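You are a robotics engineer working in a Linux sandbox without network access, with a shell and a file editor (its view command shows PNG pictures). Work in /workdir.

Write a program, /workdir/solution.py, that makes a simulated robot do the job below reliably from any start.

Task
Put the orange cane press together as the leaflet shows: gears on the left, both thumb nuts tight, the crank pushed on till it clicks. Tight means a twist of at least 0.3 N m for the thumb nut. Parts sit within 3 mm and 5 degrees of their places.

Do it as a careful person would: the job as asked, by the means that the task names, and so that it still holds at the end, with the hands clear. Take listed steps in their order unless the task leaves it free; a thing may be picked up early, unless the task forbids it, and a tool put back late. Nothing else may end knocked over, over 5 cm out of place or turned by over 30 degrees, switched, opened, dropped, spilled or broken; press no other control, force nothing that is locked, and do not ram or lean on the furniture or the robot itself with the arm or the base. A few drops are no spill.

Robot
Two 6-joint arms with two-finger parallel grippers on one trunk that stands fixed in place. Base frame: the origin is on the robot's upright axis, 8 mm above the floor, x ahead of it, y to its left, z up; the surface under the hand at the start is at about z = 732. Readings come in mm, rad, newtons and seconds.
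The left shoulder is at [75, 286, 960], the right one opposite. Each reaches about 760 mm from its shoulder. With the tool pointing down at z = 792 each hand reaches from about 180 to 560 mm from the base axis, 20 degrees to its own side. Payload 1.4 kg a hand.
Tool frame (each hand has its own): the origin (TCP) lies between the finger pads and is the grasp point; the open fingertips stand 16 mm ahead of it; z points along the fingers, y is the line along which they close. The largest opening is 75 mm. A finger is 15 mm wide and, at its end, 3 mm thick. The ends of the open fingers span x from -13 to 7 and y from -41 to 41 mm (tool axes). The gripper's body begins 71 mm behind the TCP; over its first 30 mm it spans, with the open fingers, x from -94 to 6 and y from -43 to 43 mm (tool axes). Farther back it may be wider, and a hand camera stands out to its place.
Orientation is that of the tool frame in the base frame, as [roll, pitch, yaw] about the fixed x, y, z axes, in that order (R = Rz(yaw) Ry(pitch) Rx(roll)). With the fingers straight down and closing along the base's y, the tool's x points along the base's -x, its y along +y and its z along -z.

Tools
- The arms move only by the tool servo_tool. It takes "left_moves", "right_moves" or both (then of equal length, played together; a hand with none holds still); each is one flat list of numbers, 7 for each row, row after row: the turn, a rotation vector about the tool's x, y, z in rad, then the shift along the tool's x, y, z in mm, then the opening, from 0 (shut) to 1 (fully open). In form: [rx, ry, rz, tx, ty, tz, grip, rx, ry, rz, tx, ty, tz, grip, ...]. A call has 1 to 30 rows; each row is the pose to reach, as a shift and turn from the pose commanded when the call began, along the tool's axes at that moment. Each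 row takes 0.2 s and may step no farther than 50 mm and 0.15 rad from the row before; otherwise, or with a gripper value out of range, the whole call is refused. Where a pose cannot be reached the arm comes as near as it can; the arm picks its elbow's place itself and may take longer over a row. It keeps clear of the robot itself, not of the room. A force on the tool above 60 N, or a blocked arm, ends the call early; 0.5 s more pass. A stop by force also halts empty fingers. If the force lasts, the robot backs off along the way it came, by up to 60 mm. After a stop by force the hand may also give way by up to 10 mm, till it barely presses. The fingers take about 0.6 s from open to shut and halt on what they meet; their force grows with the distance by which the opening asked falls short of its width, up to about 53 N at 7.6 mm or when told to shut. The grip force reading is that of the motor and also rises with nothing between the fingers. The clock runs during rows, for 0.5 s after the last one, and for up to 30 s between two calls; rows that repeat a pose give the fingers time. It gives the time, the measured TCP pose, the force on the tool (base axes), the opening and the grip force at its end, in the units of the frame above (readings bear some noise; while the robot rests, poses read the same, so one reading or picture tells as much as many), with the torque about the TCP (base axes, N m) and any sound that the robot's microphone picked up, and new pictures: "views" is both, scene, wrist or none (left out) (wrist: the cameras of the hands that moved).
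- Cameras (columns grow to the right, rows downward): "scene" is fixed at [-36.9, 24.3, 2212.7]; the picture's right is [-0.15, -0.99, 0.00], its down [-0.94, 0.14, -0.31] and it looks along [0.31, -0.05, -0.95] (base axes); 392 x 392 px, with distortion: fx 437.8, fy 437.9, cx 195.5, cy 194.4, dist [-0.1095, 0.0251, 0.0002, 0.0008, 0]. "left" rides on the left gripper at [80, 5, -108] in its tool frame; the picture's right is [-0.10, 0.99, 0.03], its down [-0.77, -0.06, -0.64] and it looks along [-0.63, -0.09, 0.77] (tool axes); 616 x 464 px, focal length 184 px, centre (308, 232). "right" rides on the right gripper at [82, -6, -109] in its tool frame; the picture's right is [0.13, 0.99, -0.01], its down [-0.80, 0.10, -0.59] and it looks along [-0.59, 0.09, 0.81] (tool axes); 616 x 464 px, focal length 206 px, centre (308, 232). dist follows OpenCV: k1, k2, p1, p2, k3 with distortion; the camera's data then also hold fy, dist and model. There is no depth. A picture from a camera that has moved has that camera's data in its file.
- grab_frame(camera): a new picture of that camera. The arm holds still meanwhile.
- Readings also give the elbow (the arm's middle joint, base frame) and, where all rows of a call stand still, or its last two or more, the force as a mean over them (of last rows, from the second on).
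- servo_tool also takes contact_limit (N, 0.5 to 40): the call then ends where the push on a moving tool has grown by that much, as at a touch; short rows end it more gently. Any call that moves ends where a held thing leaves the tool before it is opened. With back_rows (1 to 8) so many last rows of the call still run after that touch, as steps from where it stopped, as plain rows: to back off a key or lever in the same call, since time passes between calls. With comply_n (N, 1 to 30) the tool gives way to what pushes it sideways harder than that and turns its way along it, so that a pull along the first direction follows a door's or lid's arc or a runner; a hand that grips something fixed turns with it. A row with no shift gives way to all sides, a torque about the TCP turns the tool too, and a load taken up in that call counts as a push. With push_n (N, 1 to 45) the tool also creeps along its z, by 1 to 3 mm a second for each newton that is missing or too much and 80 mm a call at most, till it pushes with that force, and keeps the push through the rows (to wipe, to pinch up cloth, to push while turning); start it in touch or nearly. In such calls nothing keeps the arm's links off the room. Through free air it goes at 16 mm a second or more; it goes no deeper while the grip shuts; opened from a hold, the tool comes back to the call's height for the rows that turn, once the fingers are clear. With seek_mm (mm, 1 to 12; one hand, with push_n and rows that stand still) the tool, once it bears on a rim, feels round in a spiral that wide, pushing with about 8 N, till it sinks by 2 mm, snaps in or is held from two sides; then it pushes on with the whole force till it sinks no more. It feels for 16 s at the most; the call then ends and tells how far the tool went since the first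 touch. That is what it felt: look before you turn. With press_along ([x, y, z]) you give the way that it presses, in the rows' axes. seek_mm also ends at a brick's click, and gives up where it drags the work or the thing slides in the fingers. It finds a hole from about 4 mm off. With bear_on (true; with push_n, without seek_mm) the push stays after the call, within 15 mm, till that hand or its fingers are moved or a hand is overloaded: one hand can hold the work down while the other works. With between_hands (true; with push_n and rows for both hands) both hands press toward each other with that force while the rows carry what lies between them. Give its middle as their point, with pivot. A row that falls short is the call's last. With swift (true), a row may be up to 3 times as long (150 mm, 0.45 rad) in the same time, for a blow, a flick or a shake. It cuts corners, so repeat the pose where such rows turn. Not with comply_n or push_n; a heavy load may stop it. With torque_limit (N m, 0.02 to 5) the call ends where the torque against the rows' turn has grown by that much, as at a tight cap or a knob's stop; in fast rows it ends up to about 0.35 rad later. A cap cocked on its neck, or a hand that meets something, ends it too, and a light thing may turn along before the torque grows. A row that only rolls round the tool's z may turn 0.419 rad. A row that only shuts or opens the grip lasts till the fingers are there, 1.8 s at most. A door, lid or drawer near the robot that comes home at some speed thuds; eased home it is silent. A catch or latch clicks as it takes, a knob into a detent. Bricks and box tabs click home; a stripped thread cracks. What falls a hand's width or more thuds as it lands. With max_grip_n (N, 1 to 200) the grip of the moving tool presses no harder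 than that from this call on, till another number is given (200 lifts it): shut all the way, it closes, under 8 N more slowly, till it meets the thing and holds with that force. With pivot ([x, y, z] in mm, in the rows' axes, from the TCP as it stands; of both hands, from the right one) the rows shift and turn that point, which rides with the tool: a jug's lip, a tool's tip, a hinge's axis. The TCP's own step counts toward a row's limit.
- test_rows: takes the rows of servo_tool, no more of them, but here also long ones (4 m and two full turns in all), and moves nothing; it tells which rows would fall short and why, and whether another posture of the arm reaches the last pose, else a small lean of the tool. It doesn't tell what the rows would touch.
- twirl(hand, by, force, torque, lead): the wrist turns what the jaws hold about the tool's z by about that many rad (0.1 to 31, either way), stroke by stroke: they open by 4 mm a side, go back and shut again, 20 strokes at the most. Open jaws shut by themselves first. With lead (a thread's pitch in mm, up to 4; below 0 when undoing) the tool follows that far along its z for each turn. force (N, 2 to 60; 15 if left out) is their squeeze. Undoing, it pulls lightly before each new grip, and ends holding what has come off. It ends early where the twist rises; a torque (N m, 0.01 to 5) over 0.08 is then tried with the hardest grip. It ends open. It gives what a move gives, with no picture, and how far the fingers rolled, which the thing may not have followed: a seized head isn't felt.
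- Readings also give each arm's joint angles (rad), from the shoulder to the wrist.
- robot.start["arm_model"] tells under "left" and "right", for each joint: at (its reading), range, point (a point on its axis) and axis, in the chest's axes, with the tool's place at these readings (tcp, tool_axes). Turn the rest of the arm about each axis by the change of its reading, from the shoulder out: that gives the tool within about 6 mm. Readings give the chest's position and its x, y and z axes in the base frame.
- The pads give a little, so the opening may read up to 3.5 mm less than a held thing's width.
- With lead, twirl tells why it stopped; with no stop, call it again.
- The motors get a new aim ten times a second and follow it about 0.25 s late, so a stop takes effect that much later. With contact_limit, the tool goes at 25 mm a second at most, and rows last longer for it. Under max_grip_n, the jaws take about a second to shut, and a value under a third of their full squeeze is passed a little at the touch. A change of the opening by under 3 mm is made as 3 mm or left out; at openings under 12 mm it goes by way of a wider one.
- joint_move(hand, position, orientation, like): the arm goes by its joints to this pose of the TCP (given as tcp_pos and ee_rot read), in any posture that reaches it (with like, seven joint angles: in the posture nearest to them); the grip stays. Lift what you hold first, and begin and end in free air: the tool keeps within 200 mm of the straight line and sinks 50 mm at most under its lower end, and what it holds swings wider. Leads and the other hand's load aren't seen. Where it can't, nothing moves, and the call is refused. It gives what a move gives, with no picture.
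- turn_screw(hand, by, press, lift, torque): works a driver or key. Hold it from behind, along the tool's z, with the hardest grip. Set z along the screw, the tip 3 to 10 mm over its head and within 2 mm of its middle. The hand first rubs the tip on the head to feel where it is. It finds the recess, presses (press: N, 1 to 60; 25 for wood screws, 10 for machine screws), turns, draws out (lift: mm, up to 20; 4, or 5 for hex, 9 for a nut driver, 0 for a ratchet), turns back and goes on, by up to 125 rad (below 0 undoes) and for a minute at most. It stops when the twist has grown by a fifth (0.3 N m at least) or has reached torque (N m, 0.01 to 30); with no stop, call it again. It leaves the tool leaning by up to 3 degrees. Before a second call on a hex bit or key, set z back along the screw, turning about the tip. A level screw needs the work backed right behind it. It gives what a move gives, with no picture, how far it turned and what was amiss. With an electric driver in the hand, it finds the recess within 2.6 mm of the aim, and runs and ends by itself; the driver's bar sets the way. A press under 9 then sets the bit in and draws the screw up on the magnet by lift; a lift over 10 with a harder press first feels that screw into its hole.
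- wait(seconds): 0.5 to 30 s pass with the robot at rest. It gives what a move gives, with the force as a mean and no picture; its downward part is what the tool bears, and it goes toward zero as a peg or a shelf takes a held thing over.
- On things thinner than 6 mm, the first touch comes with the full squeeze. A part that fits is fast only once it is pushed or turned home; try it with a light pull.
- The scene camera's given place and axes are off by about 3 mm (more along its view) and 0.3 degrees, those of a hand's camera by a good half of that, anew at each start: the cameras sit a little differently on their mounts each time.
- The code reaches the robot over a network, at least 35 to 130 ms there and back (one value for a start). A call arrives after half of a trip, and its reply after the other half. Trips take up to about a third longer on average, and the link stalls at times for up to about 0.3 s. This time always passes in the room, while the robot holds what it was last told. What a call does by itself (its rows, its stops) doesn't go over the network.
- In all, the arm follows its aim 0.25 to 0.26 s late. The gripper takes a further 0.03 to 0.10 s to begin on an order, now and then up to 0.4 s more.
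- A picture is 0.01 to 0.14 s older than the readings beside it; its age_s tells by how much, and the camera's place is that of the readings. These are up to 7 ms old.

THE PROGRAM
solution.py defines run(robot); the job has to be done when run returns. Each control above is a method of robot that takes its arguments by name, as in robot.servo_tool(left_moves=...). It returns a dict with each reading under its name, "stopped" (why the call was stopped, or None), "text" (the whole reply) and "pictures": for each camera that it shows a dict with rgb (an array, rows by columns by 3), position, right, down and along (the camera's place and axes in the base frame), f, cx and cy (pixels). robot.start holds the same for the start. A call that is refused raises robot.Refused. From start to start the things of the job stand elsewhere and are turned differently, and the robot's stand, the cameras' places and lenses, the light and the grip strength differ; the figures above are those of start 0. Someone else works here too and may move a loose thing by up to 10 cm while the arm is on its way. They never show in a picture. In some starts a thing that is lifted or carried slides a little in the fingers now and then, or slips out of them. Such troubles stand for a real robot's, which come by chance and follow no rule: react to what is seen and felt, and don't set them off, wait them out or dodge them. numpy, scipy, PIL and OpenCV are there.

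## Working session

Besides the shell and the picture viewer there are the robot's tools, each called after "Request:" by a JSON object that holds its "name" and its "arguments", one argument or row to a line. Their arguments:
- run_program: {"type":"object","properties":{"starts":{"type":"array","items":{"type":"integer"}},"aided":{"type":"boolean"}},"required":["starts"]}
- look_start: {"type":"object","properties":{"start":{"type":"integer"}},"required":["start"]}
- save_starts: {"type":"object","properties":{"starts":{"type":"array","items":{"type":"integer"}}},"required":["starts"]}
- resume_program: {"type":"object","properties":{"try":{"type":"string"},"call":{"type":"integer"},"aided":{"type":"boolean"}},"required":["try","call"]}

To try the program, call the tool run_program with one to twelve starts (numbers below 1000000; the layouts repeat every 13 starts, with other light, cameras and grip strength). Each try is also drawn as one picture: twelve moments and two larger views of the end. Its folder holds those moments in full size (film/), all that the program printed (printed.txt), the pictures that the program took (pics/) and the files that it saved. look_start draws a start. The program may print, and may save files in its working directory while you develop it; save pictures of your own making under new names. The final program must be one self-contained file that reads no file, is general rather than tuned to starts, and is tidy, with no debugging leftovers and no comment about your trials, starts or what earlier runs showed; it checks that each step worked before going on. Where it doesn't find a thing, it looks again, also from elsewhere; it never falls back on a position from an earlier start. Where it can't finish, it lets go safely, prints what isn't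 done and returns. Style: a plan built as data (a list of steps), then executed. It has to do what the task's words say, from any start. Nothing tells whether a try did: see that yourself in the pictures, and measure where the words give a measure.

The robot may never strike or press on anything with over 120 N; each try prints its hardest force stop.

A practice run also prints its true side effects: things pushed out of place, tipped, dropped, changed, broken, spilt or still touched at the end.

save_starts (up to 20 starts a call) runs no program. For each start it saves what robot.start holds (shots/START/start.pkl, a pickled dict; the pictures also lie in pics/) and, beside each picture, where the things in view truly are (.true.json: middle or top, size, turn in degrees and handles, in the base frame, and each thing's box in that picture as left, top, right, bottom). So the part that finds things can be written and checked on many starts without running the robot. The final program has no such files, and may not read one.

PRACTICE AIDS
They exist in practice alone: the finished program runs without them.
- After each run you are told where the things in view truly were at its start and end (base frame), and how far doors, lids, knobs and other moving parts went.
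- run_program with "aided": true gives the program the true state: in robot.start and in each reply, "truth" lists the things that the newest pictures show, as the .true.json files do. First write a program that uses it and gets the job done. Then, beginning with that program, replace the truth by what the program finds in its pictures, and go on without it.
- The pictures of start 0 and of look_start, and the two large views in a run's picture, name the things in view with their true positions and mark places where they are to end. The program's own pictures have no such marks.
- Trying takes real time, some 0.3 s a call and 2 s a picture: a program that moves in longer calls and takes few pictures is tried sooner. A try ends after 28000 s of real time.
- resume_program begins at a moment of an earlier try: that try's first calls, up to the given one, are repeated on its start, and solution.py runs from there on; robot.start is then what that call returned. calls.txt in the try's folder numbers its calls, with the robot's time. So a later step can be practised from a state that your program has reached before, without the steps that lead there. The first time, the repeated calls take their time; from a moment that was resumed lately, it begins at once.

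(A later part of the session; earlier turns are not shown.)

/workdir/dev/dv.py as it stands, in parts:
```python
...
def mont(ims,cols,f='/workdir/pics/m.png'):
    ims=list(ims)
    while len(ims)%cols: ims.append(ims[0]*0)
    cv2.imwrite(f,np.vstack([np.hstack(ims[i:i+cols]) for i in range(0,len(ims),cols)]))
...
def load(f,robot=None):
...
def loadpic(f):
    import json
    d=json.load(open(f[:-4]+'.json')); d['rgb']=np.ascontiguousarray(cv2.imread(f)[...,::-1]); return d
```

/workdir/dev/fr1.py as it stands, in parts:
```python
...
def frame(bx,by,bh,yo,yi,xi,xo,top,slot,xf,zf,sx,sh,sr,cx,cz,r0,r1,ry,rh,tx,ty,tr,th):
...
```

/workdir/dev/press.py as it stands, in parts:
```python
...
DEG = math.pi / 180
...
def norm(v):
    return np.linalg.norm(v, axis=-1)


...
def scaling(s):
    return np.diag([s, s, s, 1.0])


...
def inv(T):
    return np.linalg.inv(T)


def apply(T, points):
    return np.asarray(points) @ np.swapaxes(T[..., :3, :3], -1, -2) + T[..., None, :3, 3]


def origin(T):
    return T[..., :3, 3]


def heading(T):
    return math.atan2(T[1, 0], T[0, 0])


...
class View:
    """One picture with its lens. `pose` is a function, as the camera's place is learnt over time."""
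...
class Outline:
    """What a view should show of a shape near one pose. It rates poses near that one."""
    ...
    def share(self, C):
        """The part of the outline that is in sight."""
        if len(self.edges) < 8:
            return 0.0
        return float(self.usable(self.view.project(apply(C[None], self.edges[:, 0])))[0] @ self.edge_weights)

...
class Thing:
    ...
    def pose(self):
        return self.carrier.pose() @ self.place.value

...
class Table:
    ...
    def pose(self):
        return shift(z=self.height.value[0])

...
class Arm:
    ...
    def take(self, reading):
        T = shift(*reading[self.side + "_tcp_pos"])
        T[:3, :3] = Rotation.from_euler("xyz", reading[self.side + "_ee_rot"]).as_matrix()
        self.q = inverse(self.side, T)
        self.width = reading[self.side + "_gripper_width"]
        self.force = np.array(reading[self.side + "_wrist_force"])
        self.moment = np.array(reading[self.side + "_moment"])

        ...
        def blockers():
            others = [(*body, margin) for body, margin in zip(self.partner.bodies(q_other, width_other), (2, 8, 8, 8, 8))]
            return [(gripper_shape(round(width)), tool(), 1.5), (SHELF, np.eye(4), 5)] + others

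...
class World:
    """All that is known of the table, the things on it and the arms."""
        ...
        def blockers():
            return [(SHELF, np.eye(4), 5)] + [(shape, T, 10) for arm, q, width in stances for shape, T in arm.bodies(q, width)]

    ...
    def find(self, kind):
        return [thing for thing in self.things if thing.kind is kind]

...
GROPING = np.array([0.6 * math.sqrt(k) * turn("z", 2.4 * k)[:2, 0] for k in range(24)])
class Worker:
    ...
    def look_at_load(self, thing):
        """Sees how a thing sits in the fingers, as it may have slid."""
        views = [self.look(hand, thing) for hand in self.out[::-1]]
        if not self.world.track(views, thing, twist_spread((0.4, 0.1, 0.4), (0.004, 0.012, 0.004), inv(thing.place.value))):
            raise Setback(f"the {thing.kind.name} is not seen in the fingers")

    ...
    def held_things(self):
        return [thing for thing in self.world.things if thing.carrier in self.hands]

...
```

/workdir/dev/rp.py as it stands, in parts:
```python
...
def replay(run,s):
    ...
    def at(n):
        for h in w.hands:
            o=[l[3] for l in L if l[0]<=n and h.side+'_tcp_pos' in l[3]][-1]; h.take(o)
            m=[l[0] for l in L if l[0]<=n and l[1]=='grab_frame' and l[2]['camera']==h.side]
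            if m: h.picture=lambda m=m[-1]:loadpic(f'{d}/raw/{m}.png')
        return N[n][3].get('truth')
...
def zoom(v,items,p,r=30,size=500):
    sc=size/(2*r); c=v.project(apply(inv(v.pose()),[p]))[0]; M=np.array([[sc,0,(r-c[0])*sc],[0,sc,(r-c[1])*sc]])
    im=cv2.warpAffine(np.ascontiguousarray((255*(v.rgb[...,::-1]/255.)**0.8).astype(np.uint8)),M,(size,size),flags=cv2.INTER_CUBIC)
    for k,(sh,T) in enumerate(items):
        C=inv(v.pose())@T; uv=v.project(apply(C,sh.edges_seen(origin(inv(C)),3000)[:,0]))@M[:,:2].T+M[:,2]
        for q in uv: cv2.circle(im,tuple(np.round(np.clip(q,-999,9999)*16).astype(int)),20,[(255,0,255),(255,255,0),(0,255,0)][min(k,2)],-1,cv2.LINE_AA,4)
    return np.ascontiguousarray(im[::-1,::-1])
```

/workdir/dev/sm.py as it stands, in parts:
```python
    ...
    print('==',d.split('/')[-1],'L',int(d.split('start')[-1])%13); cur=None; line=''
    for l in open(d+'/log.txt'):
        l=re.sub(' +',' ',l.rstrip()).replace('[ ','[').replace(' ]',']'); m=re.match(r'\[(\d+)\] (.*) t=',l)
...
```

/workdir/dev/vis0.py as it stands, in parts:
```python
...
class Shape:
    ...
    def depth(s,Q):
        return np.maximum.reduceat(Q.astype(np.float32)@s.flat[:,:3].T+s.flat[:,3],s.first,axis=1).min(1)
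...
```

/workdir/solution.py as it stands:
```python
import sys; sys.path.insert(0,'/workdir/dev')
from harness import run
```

View /workdir/pics/m.png

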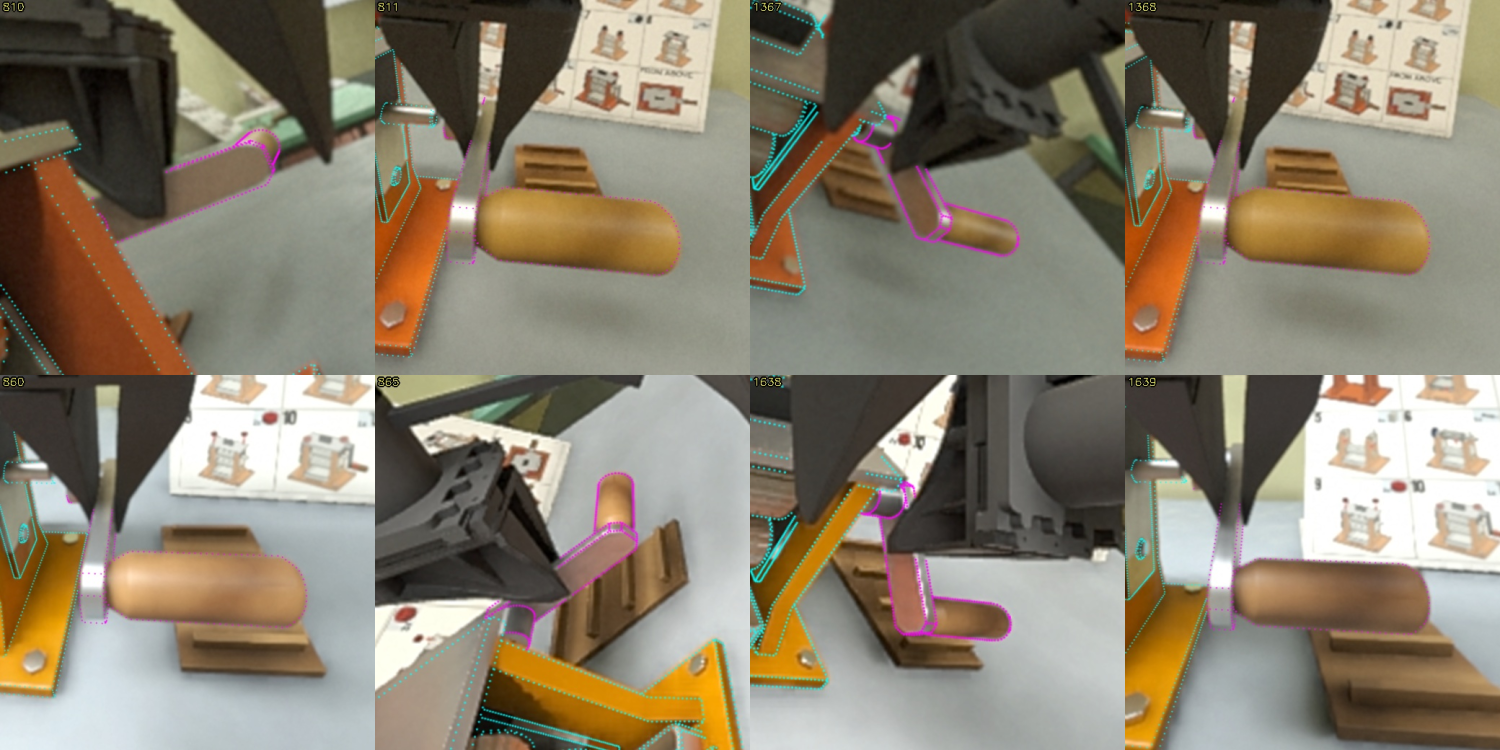

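```bash
cd /workdir/dev && cat > ck.py <<'E'
from dv import *
import re
for d in sorted(glob.glob('/workdir/runs/03[3-9]_*')+glob.glob('/workdir/runs/04*_*')):
    try: T=open(d+'/log.txt').read()
    except: continue
    if 'heard: snap' not in T or 'crank t=' not in T: continue
    parts=re.split(r'\n\[(\d+)\] crank t=[^\n]*',T); 
    for n,body in zip(parts[1::2],parts[2::2]):
        if 'push 3' not in body: continue
        b=body[:body.index('push 3')]
        groups=re.findall(r'settle [\d.]+ \[([^\]]*)\][^\n]*\n((?:  depth[^\n]*\n)+)',b); k=len(groups)-1
        res=np.array(groups[-1][0].split(),float); aside=GROPING[k%24]@[X,-Z]; e=aside+res[:3]
        call=int(re.findall(r'\[(\d+)-\d+\] $',b)[0])
        try: w,i,_=load(f'{d}/s{n}.pkl')
        except Exception as x: print(d,x); continue
        L,A=pickle.load(open(d+'/L.pkl','rb')); t=w.held_things()[0]; h=t.carrier; h.take([l[3] for l in L if l[0]==call][0]); W=w.world
        F=inv(W.frame.pose()); C=F@t.pose(); eye=origin(F@h.pose()@h.lens)-origin(C)
        print(d[-12:],'scale %.3f'%W.scale,'k',k,'err xz',e[[0,2]].round(1),'in crank xz',(C[:3,:3].T@(e*[1,0,1]))[[0,2]].round(1),'arm dir',(-C[[0,2],2]).round(2),'eye',eye.round(),'yaw',round(heading(W.frame.pose())/DEG))
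E
python3 ck.py; grep -n "def crank_shape" -A14 ../src/p2*.py; grep -n "def roller_solids" -A14 ../src/p2*.py; grep -nE "^[A-Z_, ]+ = " ../src/p2*.py
```

```text
033_start142 scale 1.019 k 15 err xz [-0.3  2.6] in crank xz [-2.6 -0.2] arm dir [-1.   -0.03] eye [-157.  -36.   72.] yaw -4
036_start133 scale 0.975 k 5 err xz [1. 1.] in crank xz [-1.  1.] arm dir [-1.  0.] eye [-138.  -34.   89.] yaw 1
036_start135 scale 1.033 k 23 err xz [0.6 3. ] in crank xz [-3.   0.5] arm dir [-1.    0.05] eye [-130.  -32.   97.] yaw 1
036_start141 scale 1.011 k 15 err xz [-0.1  2.7] in crank xz [-2.7 -0.1] arm dir [-1.   -0.01] eye [-155.  -37.   74.] yaw 7
038_start144 scale 0.955 k 2 err xz [0.2 0.6] in crank xz [-0.6  0.2] arm dir [-1.   -0.01] eye [-145.  -32.   73.] yaw 3
038_start145 scale 1.028 k 23 err xz [0.7 3.1] in crank xz [-3.1  0.8] arm dir [-1.   -0.02] eye [-148.  -38.   73.] yaw -6
038_start149 scale 1.024 k 2 err xz [-0.1  1.1] in crank xz [-1.1 -0.1] arm dir [-1.    0.01] eye [-155.  -36.   79.] yaw 43
038_start150 scale 0.926 k 15 err xz [-0.5  2.3] in crank xz [-2.3 -0.6] arm dir [-1.    0.04] eye [-125.  -44.   96.] yaw -4
038_start151 scale 0.977 k 7 err xz [-0.6  1.1] in crank xz [-1.2 -0.3] arm dir [-0.96 -0.29] eye [-139.  -43.   77.] yaw 1
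038_start152 scale 0.971 k 15 err xz [-0.1  2.1] in crank xz [-1.8  1. ] arm dir [-0.85 -0.53] eye [-165.  -43.   13.] yaw 4
038_start153 scale 0.942 k 2 err xz [-0.3  0.6] in crank xz [-0.6 -0.3] arm dir [-1.  0.] eye [-165.  -39.   43.] yaw 6
181:def crank_shape():
182-    """The origin is the mouth of the hub; the arm hangs down."""
183-    arm = [(side * x, z) for side in (-1, 1) for x, z in ((7, 12), (12, 7), (12, -83), (7, -88))]
184-    return Shape([("steel", lathe([(0, 12), (-HUB_LENGTH, 12)], "y")),
185-                  ("steel", prism(arm, "y", (-HUB_LENGTH, -28))),
186-                  ("yellow", lathe([(-28, 7), (-36, 12), (-88, 12), (-92, 9)], "y", (0, -76), 16))], 2)
187-
188-
189-@functools.lru_cache(maxsize=None)
190-def gripper_shape(opening):
191-    """Fingers and gripper body in the tool frame, at an opening in whole mm."""
192-    solids = [box((-84, -4), 43, (-84, -69)), box((-92, 6), opening / 2 + 24, (-71, -58)),
193-              box((-94, -70), 16, (-104, -71)), lathe([(-84, 29), (-190, 29)], "z", (-44, 0), 12)]
194-    tip, neck, root = [(-3, 2, 16), (4, 2, 16)], [(6, 8, -12), (-26, 8, -12)], [(-50, 17, -36), (-50, 24, -58)]
195-    for side in (-1, 1):
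150:def roller_solids(colour, end, at=(0, 0)):
151-    return [("fluted", lathe([(-44, 19), (-41, 22), (41, 22), (44, 19)], "y", at, 20)),
152-            ("steel", lathe([(-end, 5), (1 - end, 6), (87.5, 6)], "y", at, 16)),
153-            (colour, lathe([(74.5, 23.5), (86.5, 23.5)], "y", at, 20))]
154-
155-
156-def rest_solids():
157-    rails = [box((x + side * 16.5, x + side * 22.5), 38, (8, 18)) for x in (-REST_SPACING, REST_SPACING) for side in (-1, 1)]
158-    return [("warm", solid) for solid in [box(68.5, 45.5, (0, 8))] + rails]
159-
160-
161-def pan_shape():
162-    def rim(inset):
163-        arc = (48, 40) + (7 - inset) * np.array([(1, 0), (0.71, 0.71), (0, 1)])
164-        return np.vstack([arc, arc[::-1] * (-1, 1), -arc, arc[::-1] * (1, -1)])
114:PLAIN = ("steel", "fluted")
115:EDGE_SLACK = {"green": 1.2, "blue": 1.2, "fluted": 0.4}
116:BASE_TOP, SLOT_FOOT, POST_TOP, STUD_TOP = 12, 46.5, 150, 175.3
117:CHEEK_Y, STUD_X = 58, 29
118:BRASS_HEIGHT, WHITE_HEIGHT, BLACK_HEIGHT = 22, 46.2, 33.8
119:GREEN_AXIS = SLOT_FOOT + BRASS_HEIGHT
120:BLUE_AXIS = GREEN_AXIS + WHITE_HEIGHT
121:GREEN_END, BLUE_END = 72, 99
122:PLATE_THICKNESS, NUT_HEIGHT, NUT_WIDTH, HUB_LENGTH = 8, 17, 29, 20
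123:THREAD_LENGTH, THREAD_PITCH = 8.4, 1.25
124:REST_AXIS, REST_SPACING, PAN_EDGE = 32.5, 36.5, 55
205:LINK_SHAPES = (dark_shape(30, box(38, 42, (-35, 300))),
208:SHELF = dark_shape(50, box((-140, 178), 450, (804, 878)), lathe([(862, 45), (2000, 45)], "z", (-60, 0), 8))
```

```bash
cd /workdir && grep -l "seek_mm" runs/*/calls.txt runs/*/solution.py dev/*.py 2>/dev/null | head; ls runs | tail -50 | tr '\n' ' '
```

```text
015_start130 016_start130 016_start131 016_start135 017_start130 018_start130 019_start130 020_start130 021_start130 022_start130 023_start130 024_start130 025_start130 026_start130 027_start130 028_start130 029_start130 030_start130 031_start131 031_start132 031_start136 031_start142 032_start131 032_start132 032_start136 032_start142 033_start131 033_start132 033_start136 033_start142 034_start136 035_start136 036_start133 036_start134 036_start135 036_start141 037_start133 037_start134 037_start135 037_start137 037_start138 037_start139 038_start144 038_start145 038_start147 038_start149 038_start150 038_start151 038_start152 038_start153 
```

```bash
cd /workdir/dev && cat > tz.py <<'E'
from dv import *
import collections
R=collections.defaultdict(list)
for d in sorted(glob.glob('/workdir/runs/03[3-9]_*')):
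    try: T=open(d+'/log.txt').read()
    except: continue
    if 'crank t=' not in T: continue
    L,A=pickle.load(open(d+'/L.pkl','rb')); last={}
    import re
    n0=int(re.findall(r'\[(\d+)\] left thumb nut t=',T)[0]); n1=int(re.findall(r'\[(\d+)\] crank t=',T)[0])+12
    for l in L:
        if n0<=l[0]<=n1:
            for x in l[3].get('truth') or (): last.setdefault(x['name'],[]).append(x)
    if not R: print({k:v[-1] for k,v in last.items()})
    w=load(f'{d}/s{n0}.pkl')[0]; W=w.world
    fr=[v[-1] for k,v in last.items() if 'frame' in k or 'cane' in k]
    s=W.scale; z0=last['top plate'][-1]['centre'][2]
    print(d[-12:],round(s,3),origin(W.frame.pose())[2].round(1),fr and (fr[0]['centre'],fr[0].get('size')),end=' ')
    for k in ('brass bearing','green gear roller','white bearing','blue gear roller','black bearing','top plate'):
        m=[v[-1] for kk,v in last.items() if k in kk]
        if m: R[k].append(((m[0]['centre'][2]-z0)/s,(m[0]['centre'][2]-origin(W.frame.pose())[2])/s,*(np.array(m[0]['size'])/s)))
    print()
for k,v in R.items(): print(k,np.mean(v,0),np.std(v,0))
E
python3 tz.py; sed -n 125,149p ../src/p2*.py; sed -n 165,180p ../src/p2*.py
```

```text
{'juice pan': {'name': 'juice pan', 'centre': [437.0, -98.0, 755.0], 'size': [96.0, 113.0, 25.0], 'yaw': -92.0, 'tilt': 0, 'foot_top_z': [743.0, 767.0]}, 'brass bearing': {'name': 'brass bearing', 'centre': [435.0, -159.0, 789.0], 'size': [26.0, 41.0, 22.0], 'yaw': 87.0, 'tilt': 0, 'foot_top_z': [778.0, 800.0]}, 'white bearing': {'name': 'white bearing', 'centre': [440.0, -40.0, 824.0], 'size': [26.0, 41.0, 48.0], 'yaw': 87.0, 'tilt': 0, 'foot_top_z': [800.0, 848.0]}, 'black bearing': {'name': 'black bearing', 'centre': [434.0, -159.0, 865.0], 'size': [26.0, 41.0, 35.0], 'yaw': 87.0, 'tilt': 0, 'foot_top_z':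 [848.0, 882.0]}, 'green gear roller': {'name': 'green gear roller', 'centre': [438.0, -92.0, 800.0], 'size': [51.0, 52.0, 163.0], 'yaw': -4.0, 'tilt': 90, 'foot_top_z': [770.0, 829.0]}, 'blue gear roller': {'name': 'blue gear roller', 'centre': [437.0, -106.0, 847.0], 'size': [52.0, 51.0, 191.0], 'yaw': 177.0, 'tilt': 90, 'foot_top_z': [818.0, 877.0]}, 'top plate': {'name': 'top plate', 'centre': [437.0, -101.0, 899.0], 'size': [154.0, 88.0, 31.0], 'yaw': 87.0, 'tilt': 0, 'foot_top_z': [883.0, 914.0]}, 'thumb nut': {'name': 'thumb nut', 'centre': [464.0, -161.0, 900.0], 'size': [31.0, 31.0, 17.0], 'yaw': -70.0, 'tilt': 0, 'foot_top_z': [891.0, 909.0]}, 'press crank': {'name': 'press crank', 'centre': [390.0, -272.0, 846.0], 'size': [103.0, 25.0, 94.0], 'yaw': 177.0, 'tilt': 90, 'foot_top_z': [833.0, 859.0]}, 'roller rest': {'name': 'roller rest', 'centre': [558.0, -301.0, 739.0], 'size': [86.0, 135.0, 17.0], 'yaw': -93.0, 'tilt': 0, 'foot_top_z': [730.0, 747.0]}, 'press leaflet': {'name': 'press leaflet', 'centre': [768.0, -388.0, 863.0], 'size': [420.0, 193.0, 265.0], 'yaw': -100.0, 'tilt': 0, 'foot_top_z': [730.0, 996.0]}}
033_start142 1.019 731.9 [] 
036_start133 0.974 733.8 [] 
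036_start135 1.033 742.1 [] 
036_start141 1.01 744.8 [] 
038_start144 0.955 749.2 [] 
038_start145 1.029 730.3 [] 
038_start149 1.024 747.9 [] 
038_start150 0.926 734.7 [] 
038_start151 0.977 733.1 [] 
038_start152 0.971 731.2 [] 
038_start153 0.942 746.8 [] 
brass bearing [-107.91   57.84   25.51   40.14   22.1 ] [0.5  1.47 0.24 0.28 0.4 ]
green gear roller [-97.23  68.52  50.27  51.19 160.02] [0.48 1.34 0.27 0.26 0.72]
white bearing [-73.48  92.27  25.51  40.14  46.68] [0.5  1.33 0.24 0.28 0.41]
blue gear roller [-50.36 115.39  51.19  50.27 187.47] [0.44 1.38 0.26 0.27 0.86]
black bearing [-33.14 132.61  25.51  40.14  34.16] [0.39 1.53 0.24 0.28 0.3 ]
top plate [  0.   165.75 151.    86.64  30.1 ] [0.   1.38 0.53 0.56 0.31]


def frame_shape():
    solids = [("warm", box(72, 100, (1, BASE_TOP)))]
    for side in (-1, 1):
        cheek = (side * (CHEEK_Y - 7.5), side * (CHEEK_Y + 7.5))
        foot = [(-55, BASE_TOP), (55, BASE_TOP), (41.7, SLOT_FOOT), (-41.7, SLOT_FOOT)]
        post = np.array([(14.7, SLOT_FOOT), (41.7, SLOT_FOOT), (41.7, POST_TOP), (16.3, POST_TOP), (14.7, POST_TOP - 3)])
        solids += [("warm", prism(outline, "y", cheek)) for outline in (foot, post, post * (-1, 1))]
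        solids += [("steel", lathe([(POST_TOP, 4), (STUD_TOP, 4)], "z", (-side * STUD_X, side * CHEEK_Y), 12)),
                   ("warm", box((side * 57.5, side * 62), 30, (BASE_TOP, 17.5)))]
    return Shape(solids, 3)


def bearing_shape(colour, height, cradle_up, cradle_down):
    solids = []
    cradle = [(0, 6.5), (3.4, 5.4), (5.9, 3.0), (8.4, 0), (14, 0)]
    for side in (-1, 1):
        solids += [box((side * 14, side * 20), (y * 8.6, y * 12.5), (0, height)) for y in (-1, 1)]
        for piece in zip(cradle, cradle[1:]):
            outline = [(side * x, z) for x, depth in piece for z in (cradle_down * depth, height - cradle_up * depth)]
            solids.append(prism(outline, "y", (-12.5, 12.5)))
    return Shape([(colour, solid) for solid in solids], 1.5)



    outer, inner = rim(0), rim(2)
    walls = [prism([outer[k - 1], outer[k], inner[k], inner[k - 1]], "z", (0, 24)) for k in range(12)]
    return Shape([("steel", solid) for solid in walls + [prism(inner, "z", (0, 2))]], 3)


def plate_shape():
    holes = [((side * STUD_X, -side * CHEEK_Y, PLATE_THICKNESS), 5.5, 1) for side in (-1, 1)]
    return Shape([("steel", box(43, 75, (0, PLATE_THICKNESS))), ("dark", box(7, 21.5, (PLATE_THICKNESS, 30)))], 3, holes)


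def nut_shape():
    knob, collar = lathe([(5, 15), (NUT_HEIGHT, 15)], "z", sides=12), lathe([(0, 9), (5, 9)], "z", sides=12)
    return Shape([("red", knob), ("yellow", collar)], 2, [((0, 0, NUT_HEIGHT), 4.2, 1), ((0, 0, 0), 4.2, -1)])
```

```bash
cd /workdir/dev && cat > z3.py <<'E'
from rp import *
import re
ims=[]
for run in ('038_start145','038_start150','038_start153'):
    T=open(f'/workdir/runs/{run}/log.txt').read(); b=T[:T.index('push 3')]; s=int(re.findall(r'\[(\d+)\] crank t=',b)[-1]); ns=[int(x) for x in re.findall(r'\[(\d+)\] track',b) if int(x)>s]
    w,st,at,N=replay(run,s); W=w.world; t=w.held_things()[0]; h=t.carrier
    for n in ns[:3]+ns[-1:]:
        at(n); w.out=[h]+[h.partner]*(N[n-1][1]=='grab_frame'); V=[]; tr=World.track
        W.track=lambda views,*a:(V.extend(views),tr(W,views,*a))[1]
        w.look_at_load(t)
    v=V[-1]; items=[(t.kind.shape,W.body(t)),(BLUE.shape,W.body(W.find(BLUE)[0]))]
    p=apply(W.body(t),[[0,-55,-76]])[0]; ims+=[zoom(v,[],p,90,500),zoom(v,items,p,90,500)]
    p=apply(W.body(t),[[0,0,-10]])[0]; ims+=[zoom(v,items,p,45,500)]
mont(ims,3)
E
python3 z3.py
```

```text
(no output)
```

```bash
cd /workdir && cat src/p3*.py; sed -n 1,113p src/p2*.py
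```

```text
# --------------------------------------------------------------------------------------- vision

def ramp(values, no, yes):
    """-1 at `no` and before it, +1 at `yes` and beyond it."""
    return np.clip((values - no) / (yes - no), 0, 1) * 2 - 1


def sample(image, uv):
    """The image's values at the places uv (rows of pixel pairs); zero outside of it."""
    return cv2.remap(image, np.clip(uv, -9, 9999).astype(np.float32), None, cv2.INTER_LINEAR)


class View:
    """One picture with its lens. `pose` is a function, as the camera's place is learnt over time."""

    def __init__(self, picture, pose, unknowns, blockers):
        self.rgb, self.pose, self.unknowns, self.blockers = picture["rgb"], pose, unknowns, blockers
        self.focal = np.array([picture["f"], picture.get("fy", picture["f"])])
        self.centre = np.array([picture["cx"], picture["cy"]]) - 0.5
        self.distortion = picture.get("dist")
        self.size = self.rgb.shape[:2]
        fine = cv2.resize(np.sqrt(self.rgb.astype(np.float32) + 8) * 16, None, fx=2, fy=2, interpolation=cv2.INTER_CUBIC)
        self.fine = fine = cv2.GaussianBlur(fine, (0, 0), 1.0)
        gx, gy = cv2.Sobel(fine, -1, 1, 0, scale=0.25), cv2.Sobel(fine, -1, 0, 1, scale=0.25)
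        self.tensor = np.dstack([(gx * gx - gy * gy).mean(2), 2 * (gx * gy).mean(2)])
        self.grain = math.sqrt(np.median(norm(self.tensor[::7, ::7])))
        self.faint = 2.0 + 2.5 * self.grain
        self.edge_maps, self.colour_maps = {}, {}

    def project(self, points):
        p = points[..., :2] / np.maximum(points[..., 2:], 1)
        if self.distortion is not None:
            k1, k2, p1, p2, k3 = self.distortion
            x, y = p[..., 0], p[..., 1]
            r = np.minimum(x * x + y * y, 1.5)
            gain = 1 + r * (k1 + r * (k2 + r * k3))
            p = np.stack([x * gain + 2 * p1 * x * y + p2 * (r + 2 * x * x),
                          y * gain + 2 * p2 * x * y + p1 * (r + 2 * y * y)], -1)
        return p * self.focal + self.centre

    def contains(self, uv):
        return ((uv > 2) & (uv < np.array(self.size[::-1]) - 3)).all(-1)

    def cover(self, bodies):
        """The pixels that these (shape, pose) pairs fill."""
        mask = np.zeros(self.size, np.uint8)
        to_camera = inv(self.pose())
        for shape, T in bodies:
            for hull in shape.hulls:
                points = apply(to_camera @ T, hull.points)
                ahead, behind = points[points[:, 2] >= 5], points[points[:, 2] < 5, None]
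                cuts = ahead + (behind - ahead) * (5 - ahead[:, 2:]) / (behind - ahead)[..., 2:]
                if len(ahead):
                    uv = self.project(np.vstack([ahead, cuts.reshape(-1, 3)]))
                    cv2.fillConvexPoly(mask, cv2.convexHull(np.clip(uv, -2e4, 2e4).round().astype(np.int32)), 1)
        return mask

    def learn_colours(self, table):
        """Rates each pixel for each colour, against the grey of the pixels that should be table."""
        level = np.log(cv2.GaussianBlur(self.rgb.astype(np.float32), (0, 0), 0.6) + 10)
        small, table = level[2::4, 2::4], table[2::4, 2::4] > 0
        if table.sum() < 50:
            table = small.mean(2) > np.median(small)
        warmth = small[..., 0] - small[..., 2]
        table &= np.abs(warmth - np.percentile(warmth[table], 30, method="nearest")) < 0.12
        local = np.median(small[table], 0)
        for limit, reach in ((0.5, 14), (0.2, 7)):
            weight = (table & (np.abs((small - local).mean(2)) < limit)).astype(np.float32)
            total, share = (cv2.GaussianBlur(a, (0, 0), reach) for a in (weight[..., None] * small, weight))
            local = (total + 0.01 * local) / (share[..., None] + 0.01)
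        r, g, b = np.moveaxis(level - cv2.resize(local, self.size[::-1]), 2, 0)
        light = (r + g + b) / 3
        warm, red = ramp(r - b, 0.25, 0.6), ramp((r - g) / np.maximum(r - b, 0.1), 0.5, 0.7)
        tint = np.maximum(np.abs(r - b), np.abs(r - g))
        rough = np.sqrt(cv2.resize(norm(self.tensor), self.size[::-1], interpolation=cv2.INTER_AREA)) / self.faint
        maps = {"warm": warm, "red": np.minimum(warm, red), "yellow": np.minimum(warm, -red),
                "green": ramp(g - np.maximum(r, b), 0.05, 0.25), "blue": ramp(b - np.maximum(r, g), 0.1, 0.35),
                "dark": np.minimum(ramp(light, -0.25, -0.6), ramp(tint, 0.9, 0.5)),
                "white": np.min([ramp(light, -0.9, -0.45), ramp(tint, 0.7, 0.35),
                                 np.maximum(ramp(light, -0.1, 0.25), ramp(r - b, -0.04, 0.09))], 0),
                "print": ramp(cv2.GaussianBlur(rough, (0, 0), 3), 0.6, 1.6),
                "table": np.min([ramp(np.abs(light), 0.3, 0.08), ramp(tint, 0.25, 0.08), ramp(rough, 2.0, 0.8)], 0)}
        self.colour_maps = {name: np.round(127 * (rating + 1)).astype(np.uint8) for name, rating in maps.items()}

    def colour(self, name, uv):
        return sample(self.colour_maps[name], uv) / 127 - 1

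    def edge_map(self, blur):
        """Thinned edges as vectors of twice their normal's angle, spread over `blur` pixels."""
        if blur not in self.edge_maps:
            tensor = cv2.resize(self.tensor, self.size[::-1], interpolation=cv2.INTER_AREA)
            power = norm(tensor) + 1e-6
            thinned = tensor * ((power / cv2.dilate(power, np.ones((3, 3))))**2 / (power + self.faint**2))[..., None]
            self.edge_maps[blur] = cv2.GaussianBlur(thinned, (0, 0), blur) * math.hypot(1.1, 1.5 * blur)
        return self.edge_maps[blur]

    def edge_pixels(self, C, edges):
        """Places, unit normals and lengths in the picture of edge pieces with the pose C in the camera."""
        uv = self.project(apply(C, edges[:, 0]))
        along = self.project(apply(C, edges[:, 0] + 0.1 * edges[:, 1])) - uv
        return uv, unit(along[:, ::-1] * (-1, 1)), 10 * norm(along)

    def nearest_edges(self, uv, normals, reach):
        """Distance to the likeliest edge along each normal, and how clear that edge is (0 to 1)."""
        steps = np.arange(-reach - 1, reach + 1.01, 0.5)
        across = (uv[:, None] + steps[:, None] * normals[:, None]) * 2 + 0.5
        profile = np.mean([sample(self.fine, across + normals[:, None, ::-1] * (k, -k)) for k in np.linspace(-4.8, 4.8, 5)], 0)
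        parallel = np.maximum((unit(sample(self.tensor, across[:, 1:-1])) * doubled(normals)[:, None]).sum(2), 0)
        strength = norm(profile[:, 2:] - profile[:, :-2]) / math.sqrt(3)
        before, at, after, steps = strength[:, :-2], strength[:, 1:-1], strength[:, 2:], steps[2:-2]
        clear = ((at >= before) & (at > after)) * parallel[:, 1:-1]**2 * at**2 / (at**2 + (0.6 + self.grain)**2)
        best = np.arange(len(uv)), (clear * at**0.3 * np.exp(-(steps / reach)**2)).argmax(1)
        before, at, after, clear = before[best], at[best], after[best], clear[best]
        return steps[best[1]] + 0.25 * (clear > 0) * (before - after) / np.minimum(before - 2 * at + after, -1e-6), clear


def doubled(normals):
    return np.stack([normals[..., 0]**2 - normals[..., 1]**2, 2 * normals[..., 0] * normals[..., 1]], -1)


def in_sight(eye, points, bodies):
    """Which points no body hides from the eye. Bodies are (shape, pose, margin)."""
    free = np.ones(len(points), bool)
    rays, lengths = unit(points - eye), norm(points - eye)
    for shape, T, margin in bodies:
        middle = apply(T, [shape.centre])[0] - eye
        passing = norm(middle - np.clip(rays @ middle, 0, lengths)[:, None] * rays)
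        i = np.flatnonzero(free & (passing < 1.1 * shape.radius + 2 * margin))
        if len(i):
            local = apply(inv(T), np.vstack([eye, points[i]]))
            free[i] = ~shape.hides(local[0], local[1:], margin)
    return free


class Outline:
    """What a view should show of a shape near one pose. It rates poses near that one."""

    def __init__(self, view, shape, C, bodies=(), most=150, open_pixels=None):
        self.view, self.open_pixels = view, open_pixels
        eye = origin(inv(C))
        edges, (points, squarely, colours) = shape.edges_seen(eye, most), shape.faces_seen(eye, 80)
        _, normals, lengths = view.edge_pixels(C, edges)
        shown, tinted = (in_sight(np.zeros(3), apply(C, p), bodies) & (apply(C, p)[:, 2] > 20) for p in (edges[:, 0], points))
        lengths = np.minimum(lengths, 3 * np.median(lengths)) * edges[:, 4, 2] if len(edges) else lengths
        self.edges, self.normals = edges[shown], doubled(normals[shown])
        self.edge_weights = lengths[shown] / (lengths.sum() + 1e-9)
        self.points, self.colours = points[tinted], colours[tinted]
        self.point_weights = squarely[tinted] / (squarely.sum() + 1e-9)
        self.pixels_per_mm = view.focal[0] / max(30, apply(C, [shape.centre])[0, 2])

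    def usable(self, uv):
        return self.view.contains(uv) * (1 if self.open_pixels is None else sample(self.open_pixels, uv))

    def share(self, C):
        """The part of the outline that is in sight."""
        if len(self.edges) < 8:
            return 0.0
        return float(self.usable(self.view.project(apply(C[None], self.edges[:, 0])))[0] @ self.edge_weights)

    def rate(self, poses, blur):
        """Evidence for each pose in the camera: about 1 if all fits, below 0 if little does."""
        if len(self.edges) < 8:
            return np.zeros(len(poses))
        uv = self.view.project(apply(poses, self.edges[:, 0]))
        match = np.clip((sample(self.view.edge_map(blur), uv) * self.normals).sum(2), 0, 1)
        return ((1.6 * match - 0.2) * self.usable(uv)) @ self.edge_weights + 0.5 * self.rate_colours(poses, 0.3)

    def rate_colours(self, poses, par):
        rating = np.zeros(len(poses))
        for name in np.unique(self.colours):
            uv = self.view.project(apply(poses, self.points[self.colours == name]))
            rating += ((self.view.colour(name, uv) - par) * self.usable(uv)) @ self.point_weights[self.colours == name]
        return rating

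    def verdict(self, C):
        """The part of the outline that lies right on edges, less a share for wrong colours."""
        view = self.view
        uv, normals, _ = view.edge_pixels(C, self.edges)
        offsets, clear = view.nearest_edges(uv, normals, 1.5)
        slack = self.edges[:, 4, 1] * self.pixels_per_mm
        met = (clear * np.exp(-offsets**2 / (1.6 + 2 * slack**2)) * self.usable(uv[None])[0]) @ self.edge_weights
        return (met + 0.3 * min(self.rate_colours(C[None], 0)[0], 0)) / (self.share(C) + 0.03)


def blur_for(pixels):
    return 4 if pixels > 9 else 2 if pixels > 3 else 1


def search(rate, covariance, reach, count=300):
    """The twist with the best rating, found by drawing from a Gaussian that narrows round the best.

    `rate` takes twists and their scatter in mm; `reach` turns rad into mm.
    """
    random = np.random.default_rng(0)
    root = np.linalg.cholesky(covariance + 1e-12 * np.eye(6))
    scatter = norm(norm(root) * np.repeat([1, reach / 2], 3))
    draws = np.vstack([np.zeros(6), 1.3 * random.normal(size=(2 * count, 6))])
    for width in (0.5, 0.3, 0.17, 0.1, 0.05):
        merit = rate(draws @ root.T, 2 * width * scatter) - 0.004 * norm(draws)**2
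        best = draws[np.argsort(-merit)[:max(2, int(count * width / 8))]]
        draws = np.vstack([best, best[random.integers(len(best), size=count)] + width * random.normal(size=(count, 6))])
    return root @ best[0]


def fit_edges(view, edges, C, start, prior, reaches=(3, 3, 2, 2, 1.5, 1.5)):
    """Refines a twist and a change of scale on the edges; gives them with their covariance."""
    def posed(v):
        return C @ twist(v[:6]) @ scaling(1 + v[6])

    v, stiffness = start, inv(prior)
    for reach in reaches:
        uv, normals, lengths = view.edge_pixels(posed(v), edges)
        offsets, clear = view.nearest_edges(uv, normals, reach)
        moved = view.project(apply(np.array([posed(v + 1e-5 * e) for e in np.eye(7)]), edges[:, 0]))
        slope = ((moved - uv) * normals).sum(2) / 1e-5
        slack = edges[:, 4, 1] * view.focal[0] / apply(posed(v), edges[:, 0])[:, 2]
        weights = clear * view.contains(uv) * np.minimum(lengths, 6) / 8 / ((0.15 * reach + 0.2)**2 + slack**2)
        weights /= 1 + offsets**2 / ((0.3 * reach)**2 + slack**2)
        covariance = inv(stiffness + slope * weights @ slope.T)
        v = v + covariance @ (slope @ (weights * offsets) - stiffness @ v)
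    return v, covariance
# --------------------------------------------------------------------------------- solid models

def box(x, y, z):
    """Corners of a box; a single number stands for the range from minus to plus that much."""
    return np.stack(grid(*[(-r, r) if np.isscalar(r) else r for r in (x, y, z)]), -1).astype(float)


def prism(outline, axis, span):
    return np.array([np.insert(np.array(p, float), "xyz".index(axis), s) for s in span for p in outline])


def lathe(profile, axis, centre=(0, 0), sides=24):
    """Corners of a turned solid; the profile lists (place along the axis, radius)."""
    angles = (np.arange(sides) + 0.5) * 2 * math.pi / sides
    circle = np.c_[np.cos(angles), np.sin(angles)]
    return np.vstack([prism(circle * r + centre, axis, [s]) for s, r in profile])


class Shape:
    """A union of convex solids, each given as (colour, corners), with samples of its edges and faces."""

    def __init__(self, solids, step=2.5, holes=()):
        self.colours = [colour for colour, _ in solids]
        self.hulls = [ConvexHull(corners) for _, corners in solids]
        self.step, self.holes = step, holes
        planes = [h.equations[np.unique(h.equations.round(4), axis=0, return_index=True)[1]] for h in self.hulls]
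        self.planes = np.vstack(planes).astype(np.float32)
        self.first_plane = np.cumsum([0] + [len(p) for p in planes[:-1]])
        self.corners = np.vstack([h.points for h in self.hulls])
        self.low, self.high = self.corners.min(0), self.corners.max(0)
        self.centre = (self.low + self.high) / 2
        self.radius = norm(self.corners - self.centre).max()

    def distance(self, points):
        """A lower bound of each point's distance from the shape; below zero inside."""
        heights = self.planes[:, :3] @ points.astype(np.float32).T + self.planes[:, 3:]
        return np.min([part.max(0) for part in np.split(heights, self.first_plane[1:])], 0)

    def hides(self, eye, points, grown=-0.1):
        """Which points lie behind the shape, or in it, as seen from the eye."""
        height = (self.planes[:, :3] @ eye + self.planes[:, 3] - grown).astype(np.float32)
        climb = (points - eye).astype(np.float32) @ self.planes[:, :3].T
        climb[np.abs(climb) < 1e-6] = 1e-6
        crossing = -height / climb
        enters = np.maximum.reduceat(np.where(climb < 0, crossing, 0), self.first_plane, axis=1)
        leaves = np.minimum.reduceat(np.where(climb > 0, crossing, 1), self.first_plane, axis=1)
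        return (enters < leaves).any(1)

    def edges(self):
        """Pieces of the union's edges: middle, extent, both faces' normals, and (sharp, slack, weight)."""
        rows = []
        for colour, hull in zip(self.colours, self.hulls):
            normals = hull.equations[:, :3]
            for (i, k), j in np.ndenumerate(hull.neighbors):
                if j > i and normals[i] @ normals[j] < 0.9999:
                    a, b = hull.points[np.delete(hull.simplices[i], k)]
                    n = max(1, round(norm(b - a) / self.step))
                    marks = (normals[i] @ normals[j] < 0.8, EDGE_SLACK.get(colour, 0.0), 0)
                    rows += [(a + (b - a) * (t + 0.5) / n, (b - a) / n, normals[i], normals[j], marks) for t in range(n)]
        rows = np.array(rows)
        p, n1, n2 = rows[:, 0], rows[:, 2], rows[:, 3]
        cos = (n1 * n2).sum(1, keepdims=True)
        along1, along2 = unit(n1 * cos - n2), unit(n2 * cos - n1)
        covered1, covered2, goes_on1, goes_on2, buried = (self.distance(p + probe) < 0 for probe in (
            0.15 * n1 + 0.3 * along1, 0.15 * n2 + 0.3 * along2,
            -0.02 * n1 - 0.3 * along1, -0.02 * n2 - 0.3 * along2, 0.2 * unit(n1 + n2)))
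        rows = rows[np.where(covered1 ^ covered2, buried | ~np.where(covered1, goes_on2, goes_on1),
                             ~(covered1 | buried | goes_on1 | goes_on2))]
        for centre, radius, facing in self.holes:
            rim = lathe([(centre[2], radius)], "z", centre[:2], 16)
            extent = (np.roll(rim, -1, 0) - np.roll(rim, 1, 0)) / 2
            rows = np.vstack([rows, np.stack(np.broadcast_arrays(rim, extent, facing * Z, facing * Z, X), 1)])
        return rows

    def faces(self):
        """Points spread evenly over the surface, their normals and their colours."""
        triangles = np.vstack([h.points[h.simplices] for h in self.hulls])
        normals = np.vstack([h.equations[:, :3] for h in self.hulls])
        colours = np.repeat(self.colours, [len(h.simplices) for h in self.hulls])
        area = np.cumsum(norm(np.cross(triangles[:, 1] - triangles[:, 0], triangles[:, 2] - triangles[:, 0])))
        which = np.searchsorted(area, np.linspace(0, area[-1], 500, endpoint=False))
        points = np.einsum("nk,nkc->nc", np.random.default_rng(0).dirichlet([1, 1, 1], 500), triangles[which])
        outside = self.distance(points + 0.2 * normals[which]) > 0
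        return points[outside], normals[which[outside]], colours[which[outside]]

    def skin(self):
        """Points that stand for the shape in tests of clearance."""
        points = np.vstack([self.corners, self.edges[:, 0], self.faces[0]])
        return points[np.unique(np.round(points / max(4, self.step)), axis=0, return_index=True)[1]]

    def edges_seen(self, eye, most):
        rows = self.edges.copy()
        front1, front2 = (((eye - rows[:, 0]) * rows[:, k]).sum(1) > 0 for k in (2, 3))
        rows[:, 4, 2] = np.where(front1 ^ front2, 1.0, 0.35) / (1 + (200 * rows[:, 4, 1] / norm(eye - rows[:, 0]))**4)
        rows = rows[(front1 ^ front2) | (front1 & (rows[:, 4, 0] > 0))]
        stride = len(rows) // most + 1
        rows = rows[::stride] * np.array([1, stride, 1, 1, 1])[:, None]
        return rows[~self.hides(eye, rows[:, 0])]

    def faces_seen(self, eye, most):
        """Points on the faces in sight, how squarely they are seen and their colours."""
        points, normals, colours = self.faces
        squarely = (unit(eye - points) * normals).sum(1)
        i = np.flatnonzero((squarely > 0.15) & ~np.isin(colours, PLAIN))
        i = i[::len(i) // most + 1]
        i = i[~self.hides(eye, points[i])]
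        return points[i], squarely[i], colours[i]


# Sizes of the press at scale 1. Its x points away from the robot and its y to the gears' side.
```

View /workdir/pics/m.png

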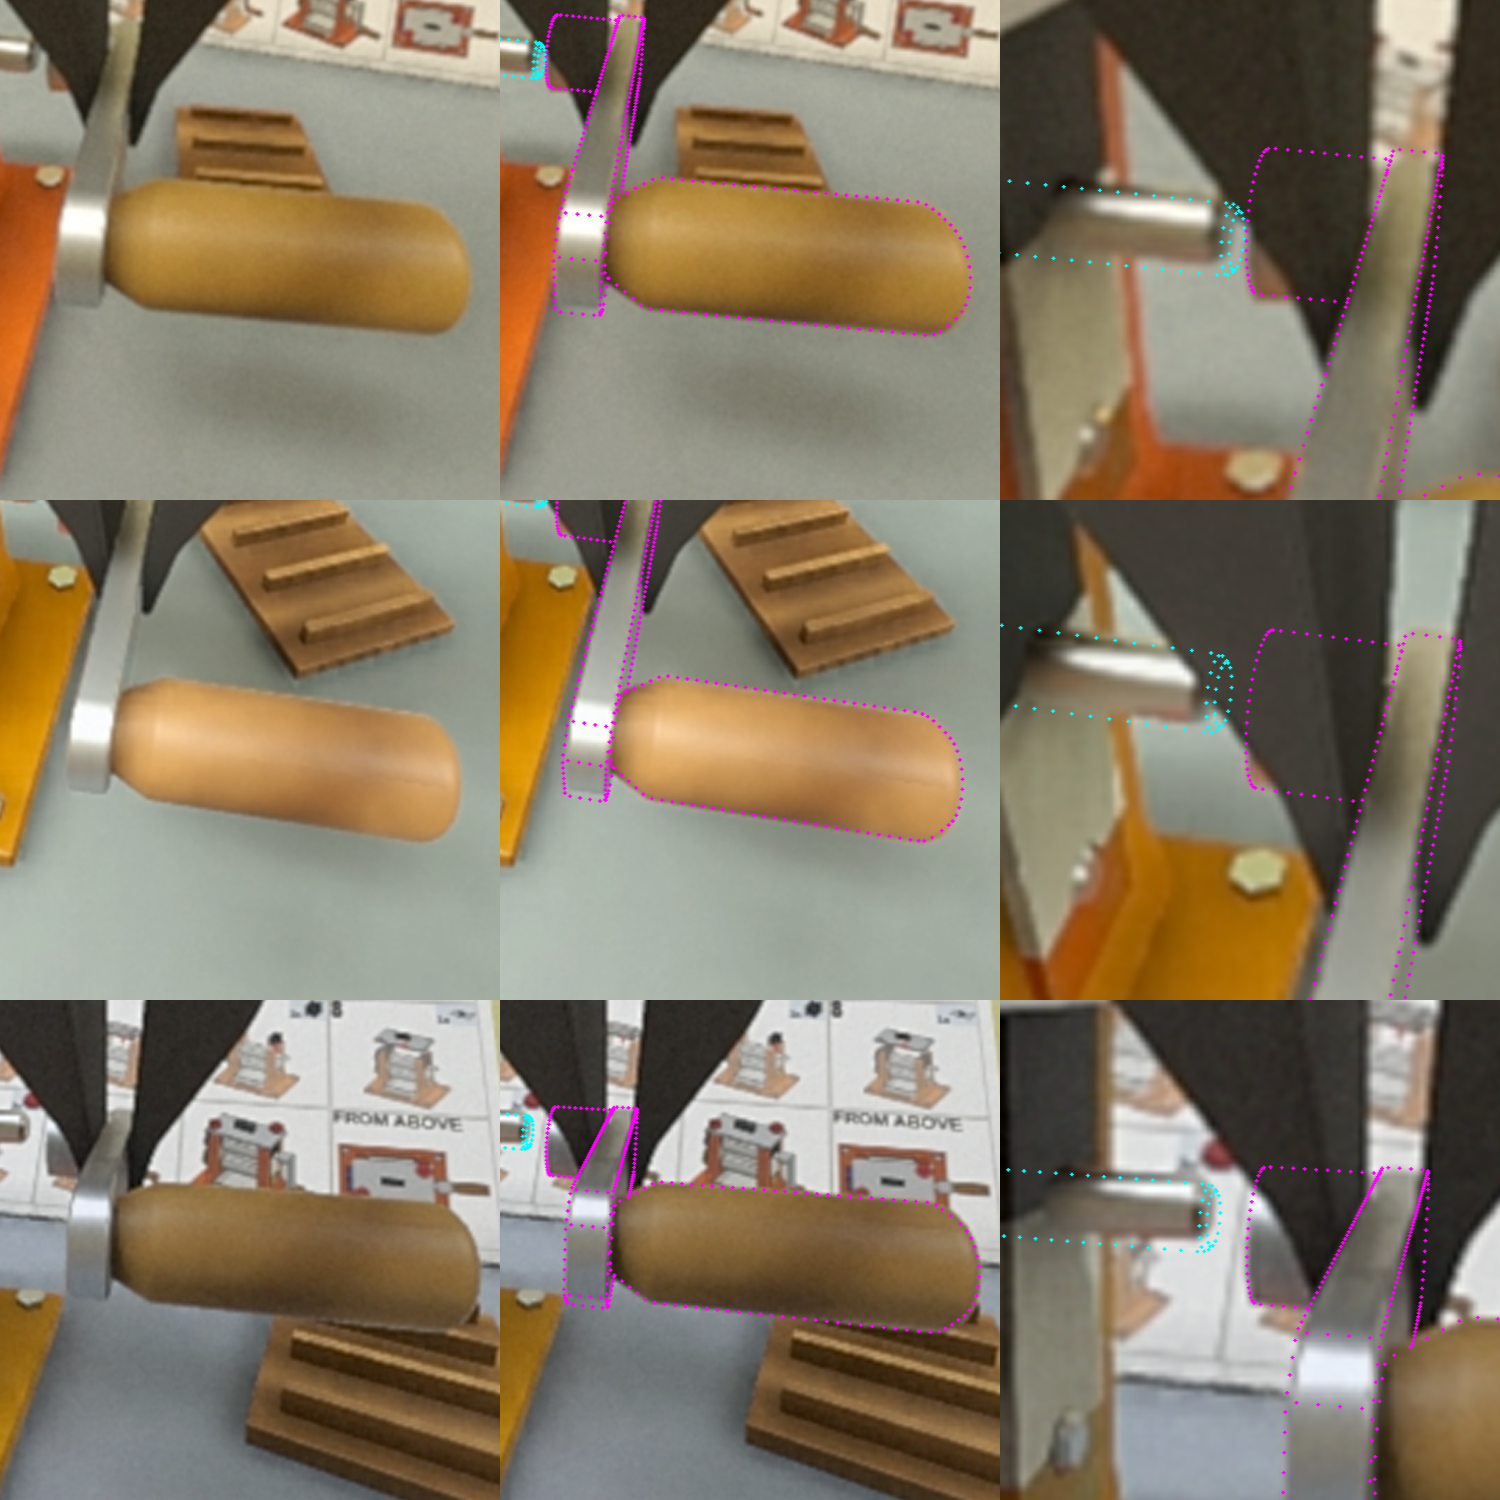

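```bash
cd /workdir/dev && cat > ckv.py <<'E'
"collect views of the crank: (picture file, C, scale, blockers in camera frame, kind of view)"
from rp import *
import re
out=[]
for run in '033_start142 036_start133 036_start135 036_start141 038_start144 038_start145 038_start149 038_start150 038_start151 038_start152 038_start153'.split():
    T=open(f'/workdir/runs/{run}/log.txt').read(); parts=re.split(r'\n\[(\d+)\] crank t=[^\n]*',T)
    for s,b in zip(parts[1::2],parts[2::2]):
        ns=[int(x) for x in re.findall(r'\[(\d+)\] track',b)][:3]
        if not ns: continue
        w,st,at,N=replay(run,s); W=w.world; t=w.held_things()[0]; h=t.carrier
        try:
          for n in ns:
            at(n); w.out=[h]+[h.partner]*(N[n-1][1]=='grab_frame' and n-1>int(s)); V=[]; tr=World.track
            W.track=lambda views,*a:(V.extend(views),tr(W,views,*a))[1]
            w.look_at_load(t)
        except Setback: continue
        for k,v in enumerate(V):
            I=inv(v.pose()); C=I@t.pose(); pic=f'/workdir/runs/{run}/raw/{n+1-len(V)+k}.png'
            bl=[(b,I@Tb,m) for b,Tb,m in W.blockers(v,t)]
            out.append((pic,C,W.scale,bl,k==len(V)-1))
pickle.dump(out,open('ckv.pkl','wb')); print(len(out))
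E
python3 ckv.py && cat > ckv2.py <<'E'
from rp import *
D=pickle.load(open('ckv.pkl','rb')); R=[]
for pic,C,s,bl,own in D:
    eye=origin(inv(C))-[0,-24,-38]; v=View(loadpic(pic),lambda:np.eye(4),[],None); sh=Outline(v,CRANK.shape,C@scaling(s),bl).share(C@scaling(s))
    R.append((abs(eye[1])/norm(eye)**2*sh,pic,C,s,norm(eye)))
R.sort(key=lambda r:-r[0]); ims=[]
for _,pic,C,s,d in R[:4]:
    v=View(loadpic(pic),lambda:np.eye(4),[],None); p=apply(C,[[0,-24,-42]])[0]
    ims+=[zoom(v,[],p,60*190/d,375),zoom(v,[(CRANK.shape,C@scaling(s))],p,60*190/d,375)]
mont(ims,4)
E
python3 ckv2.py
```

```text
31
```

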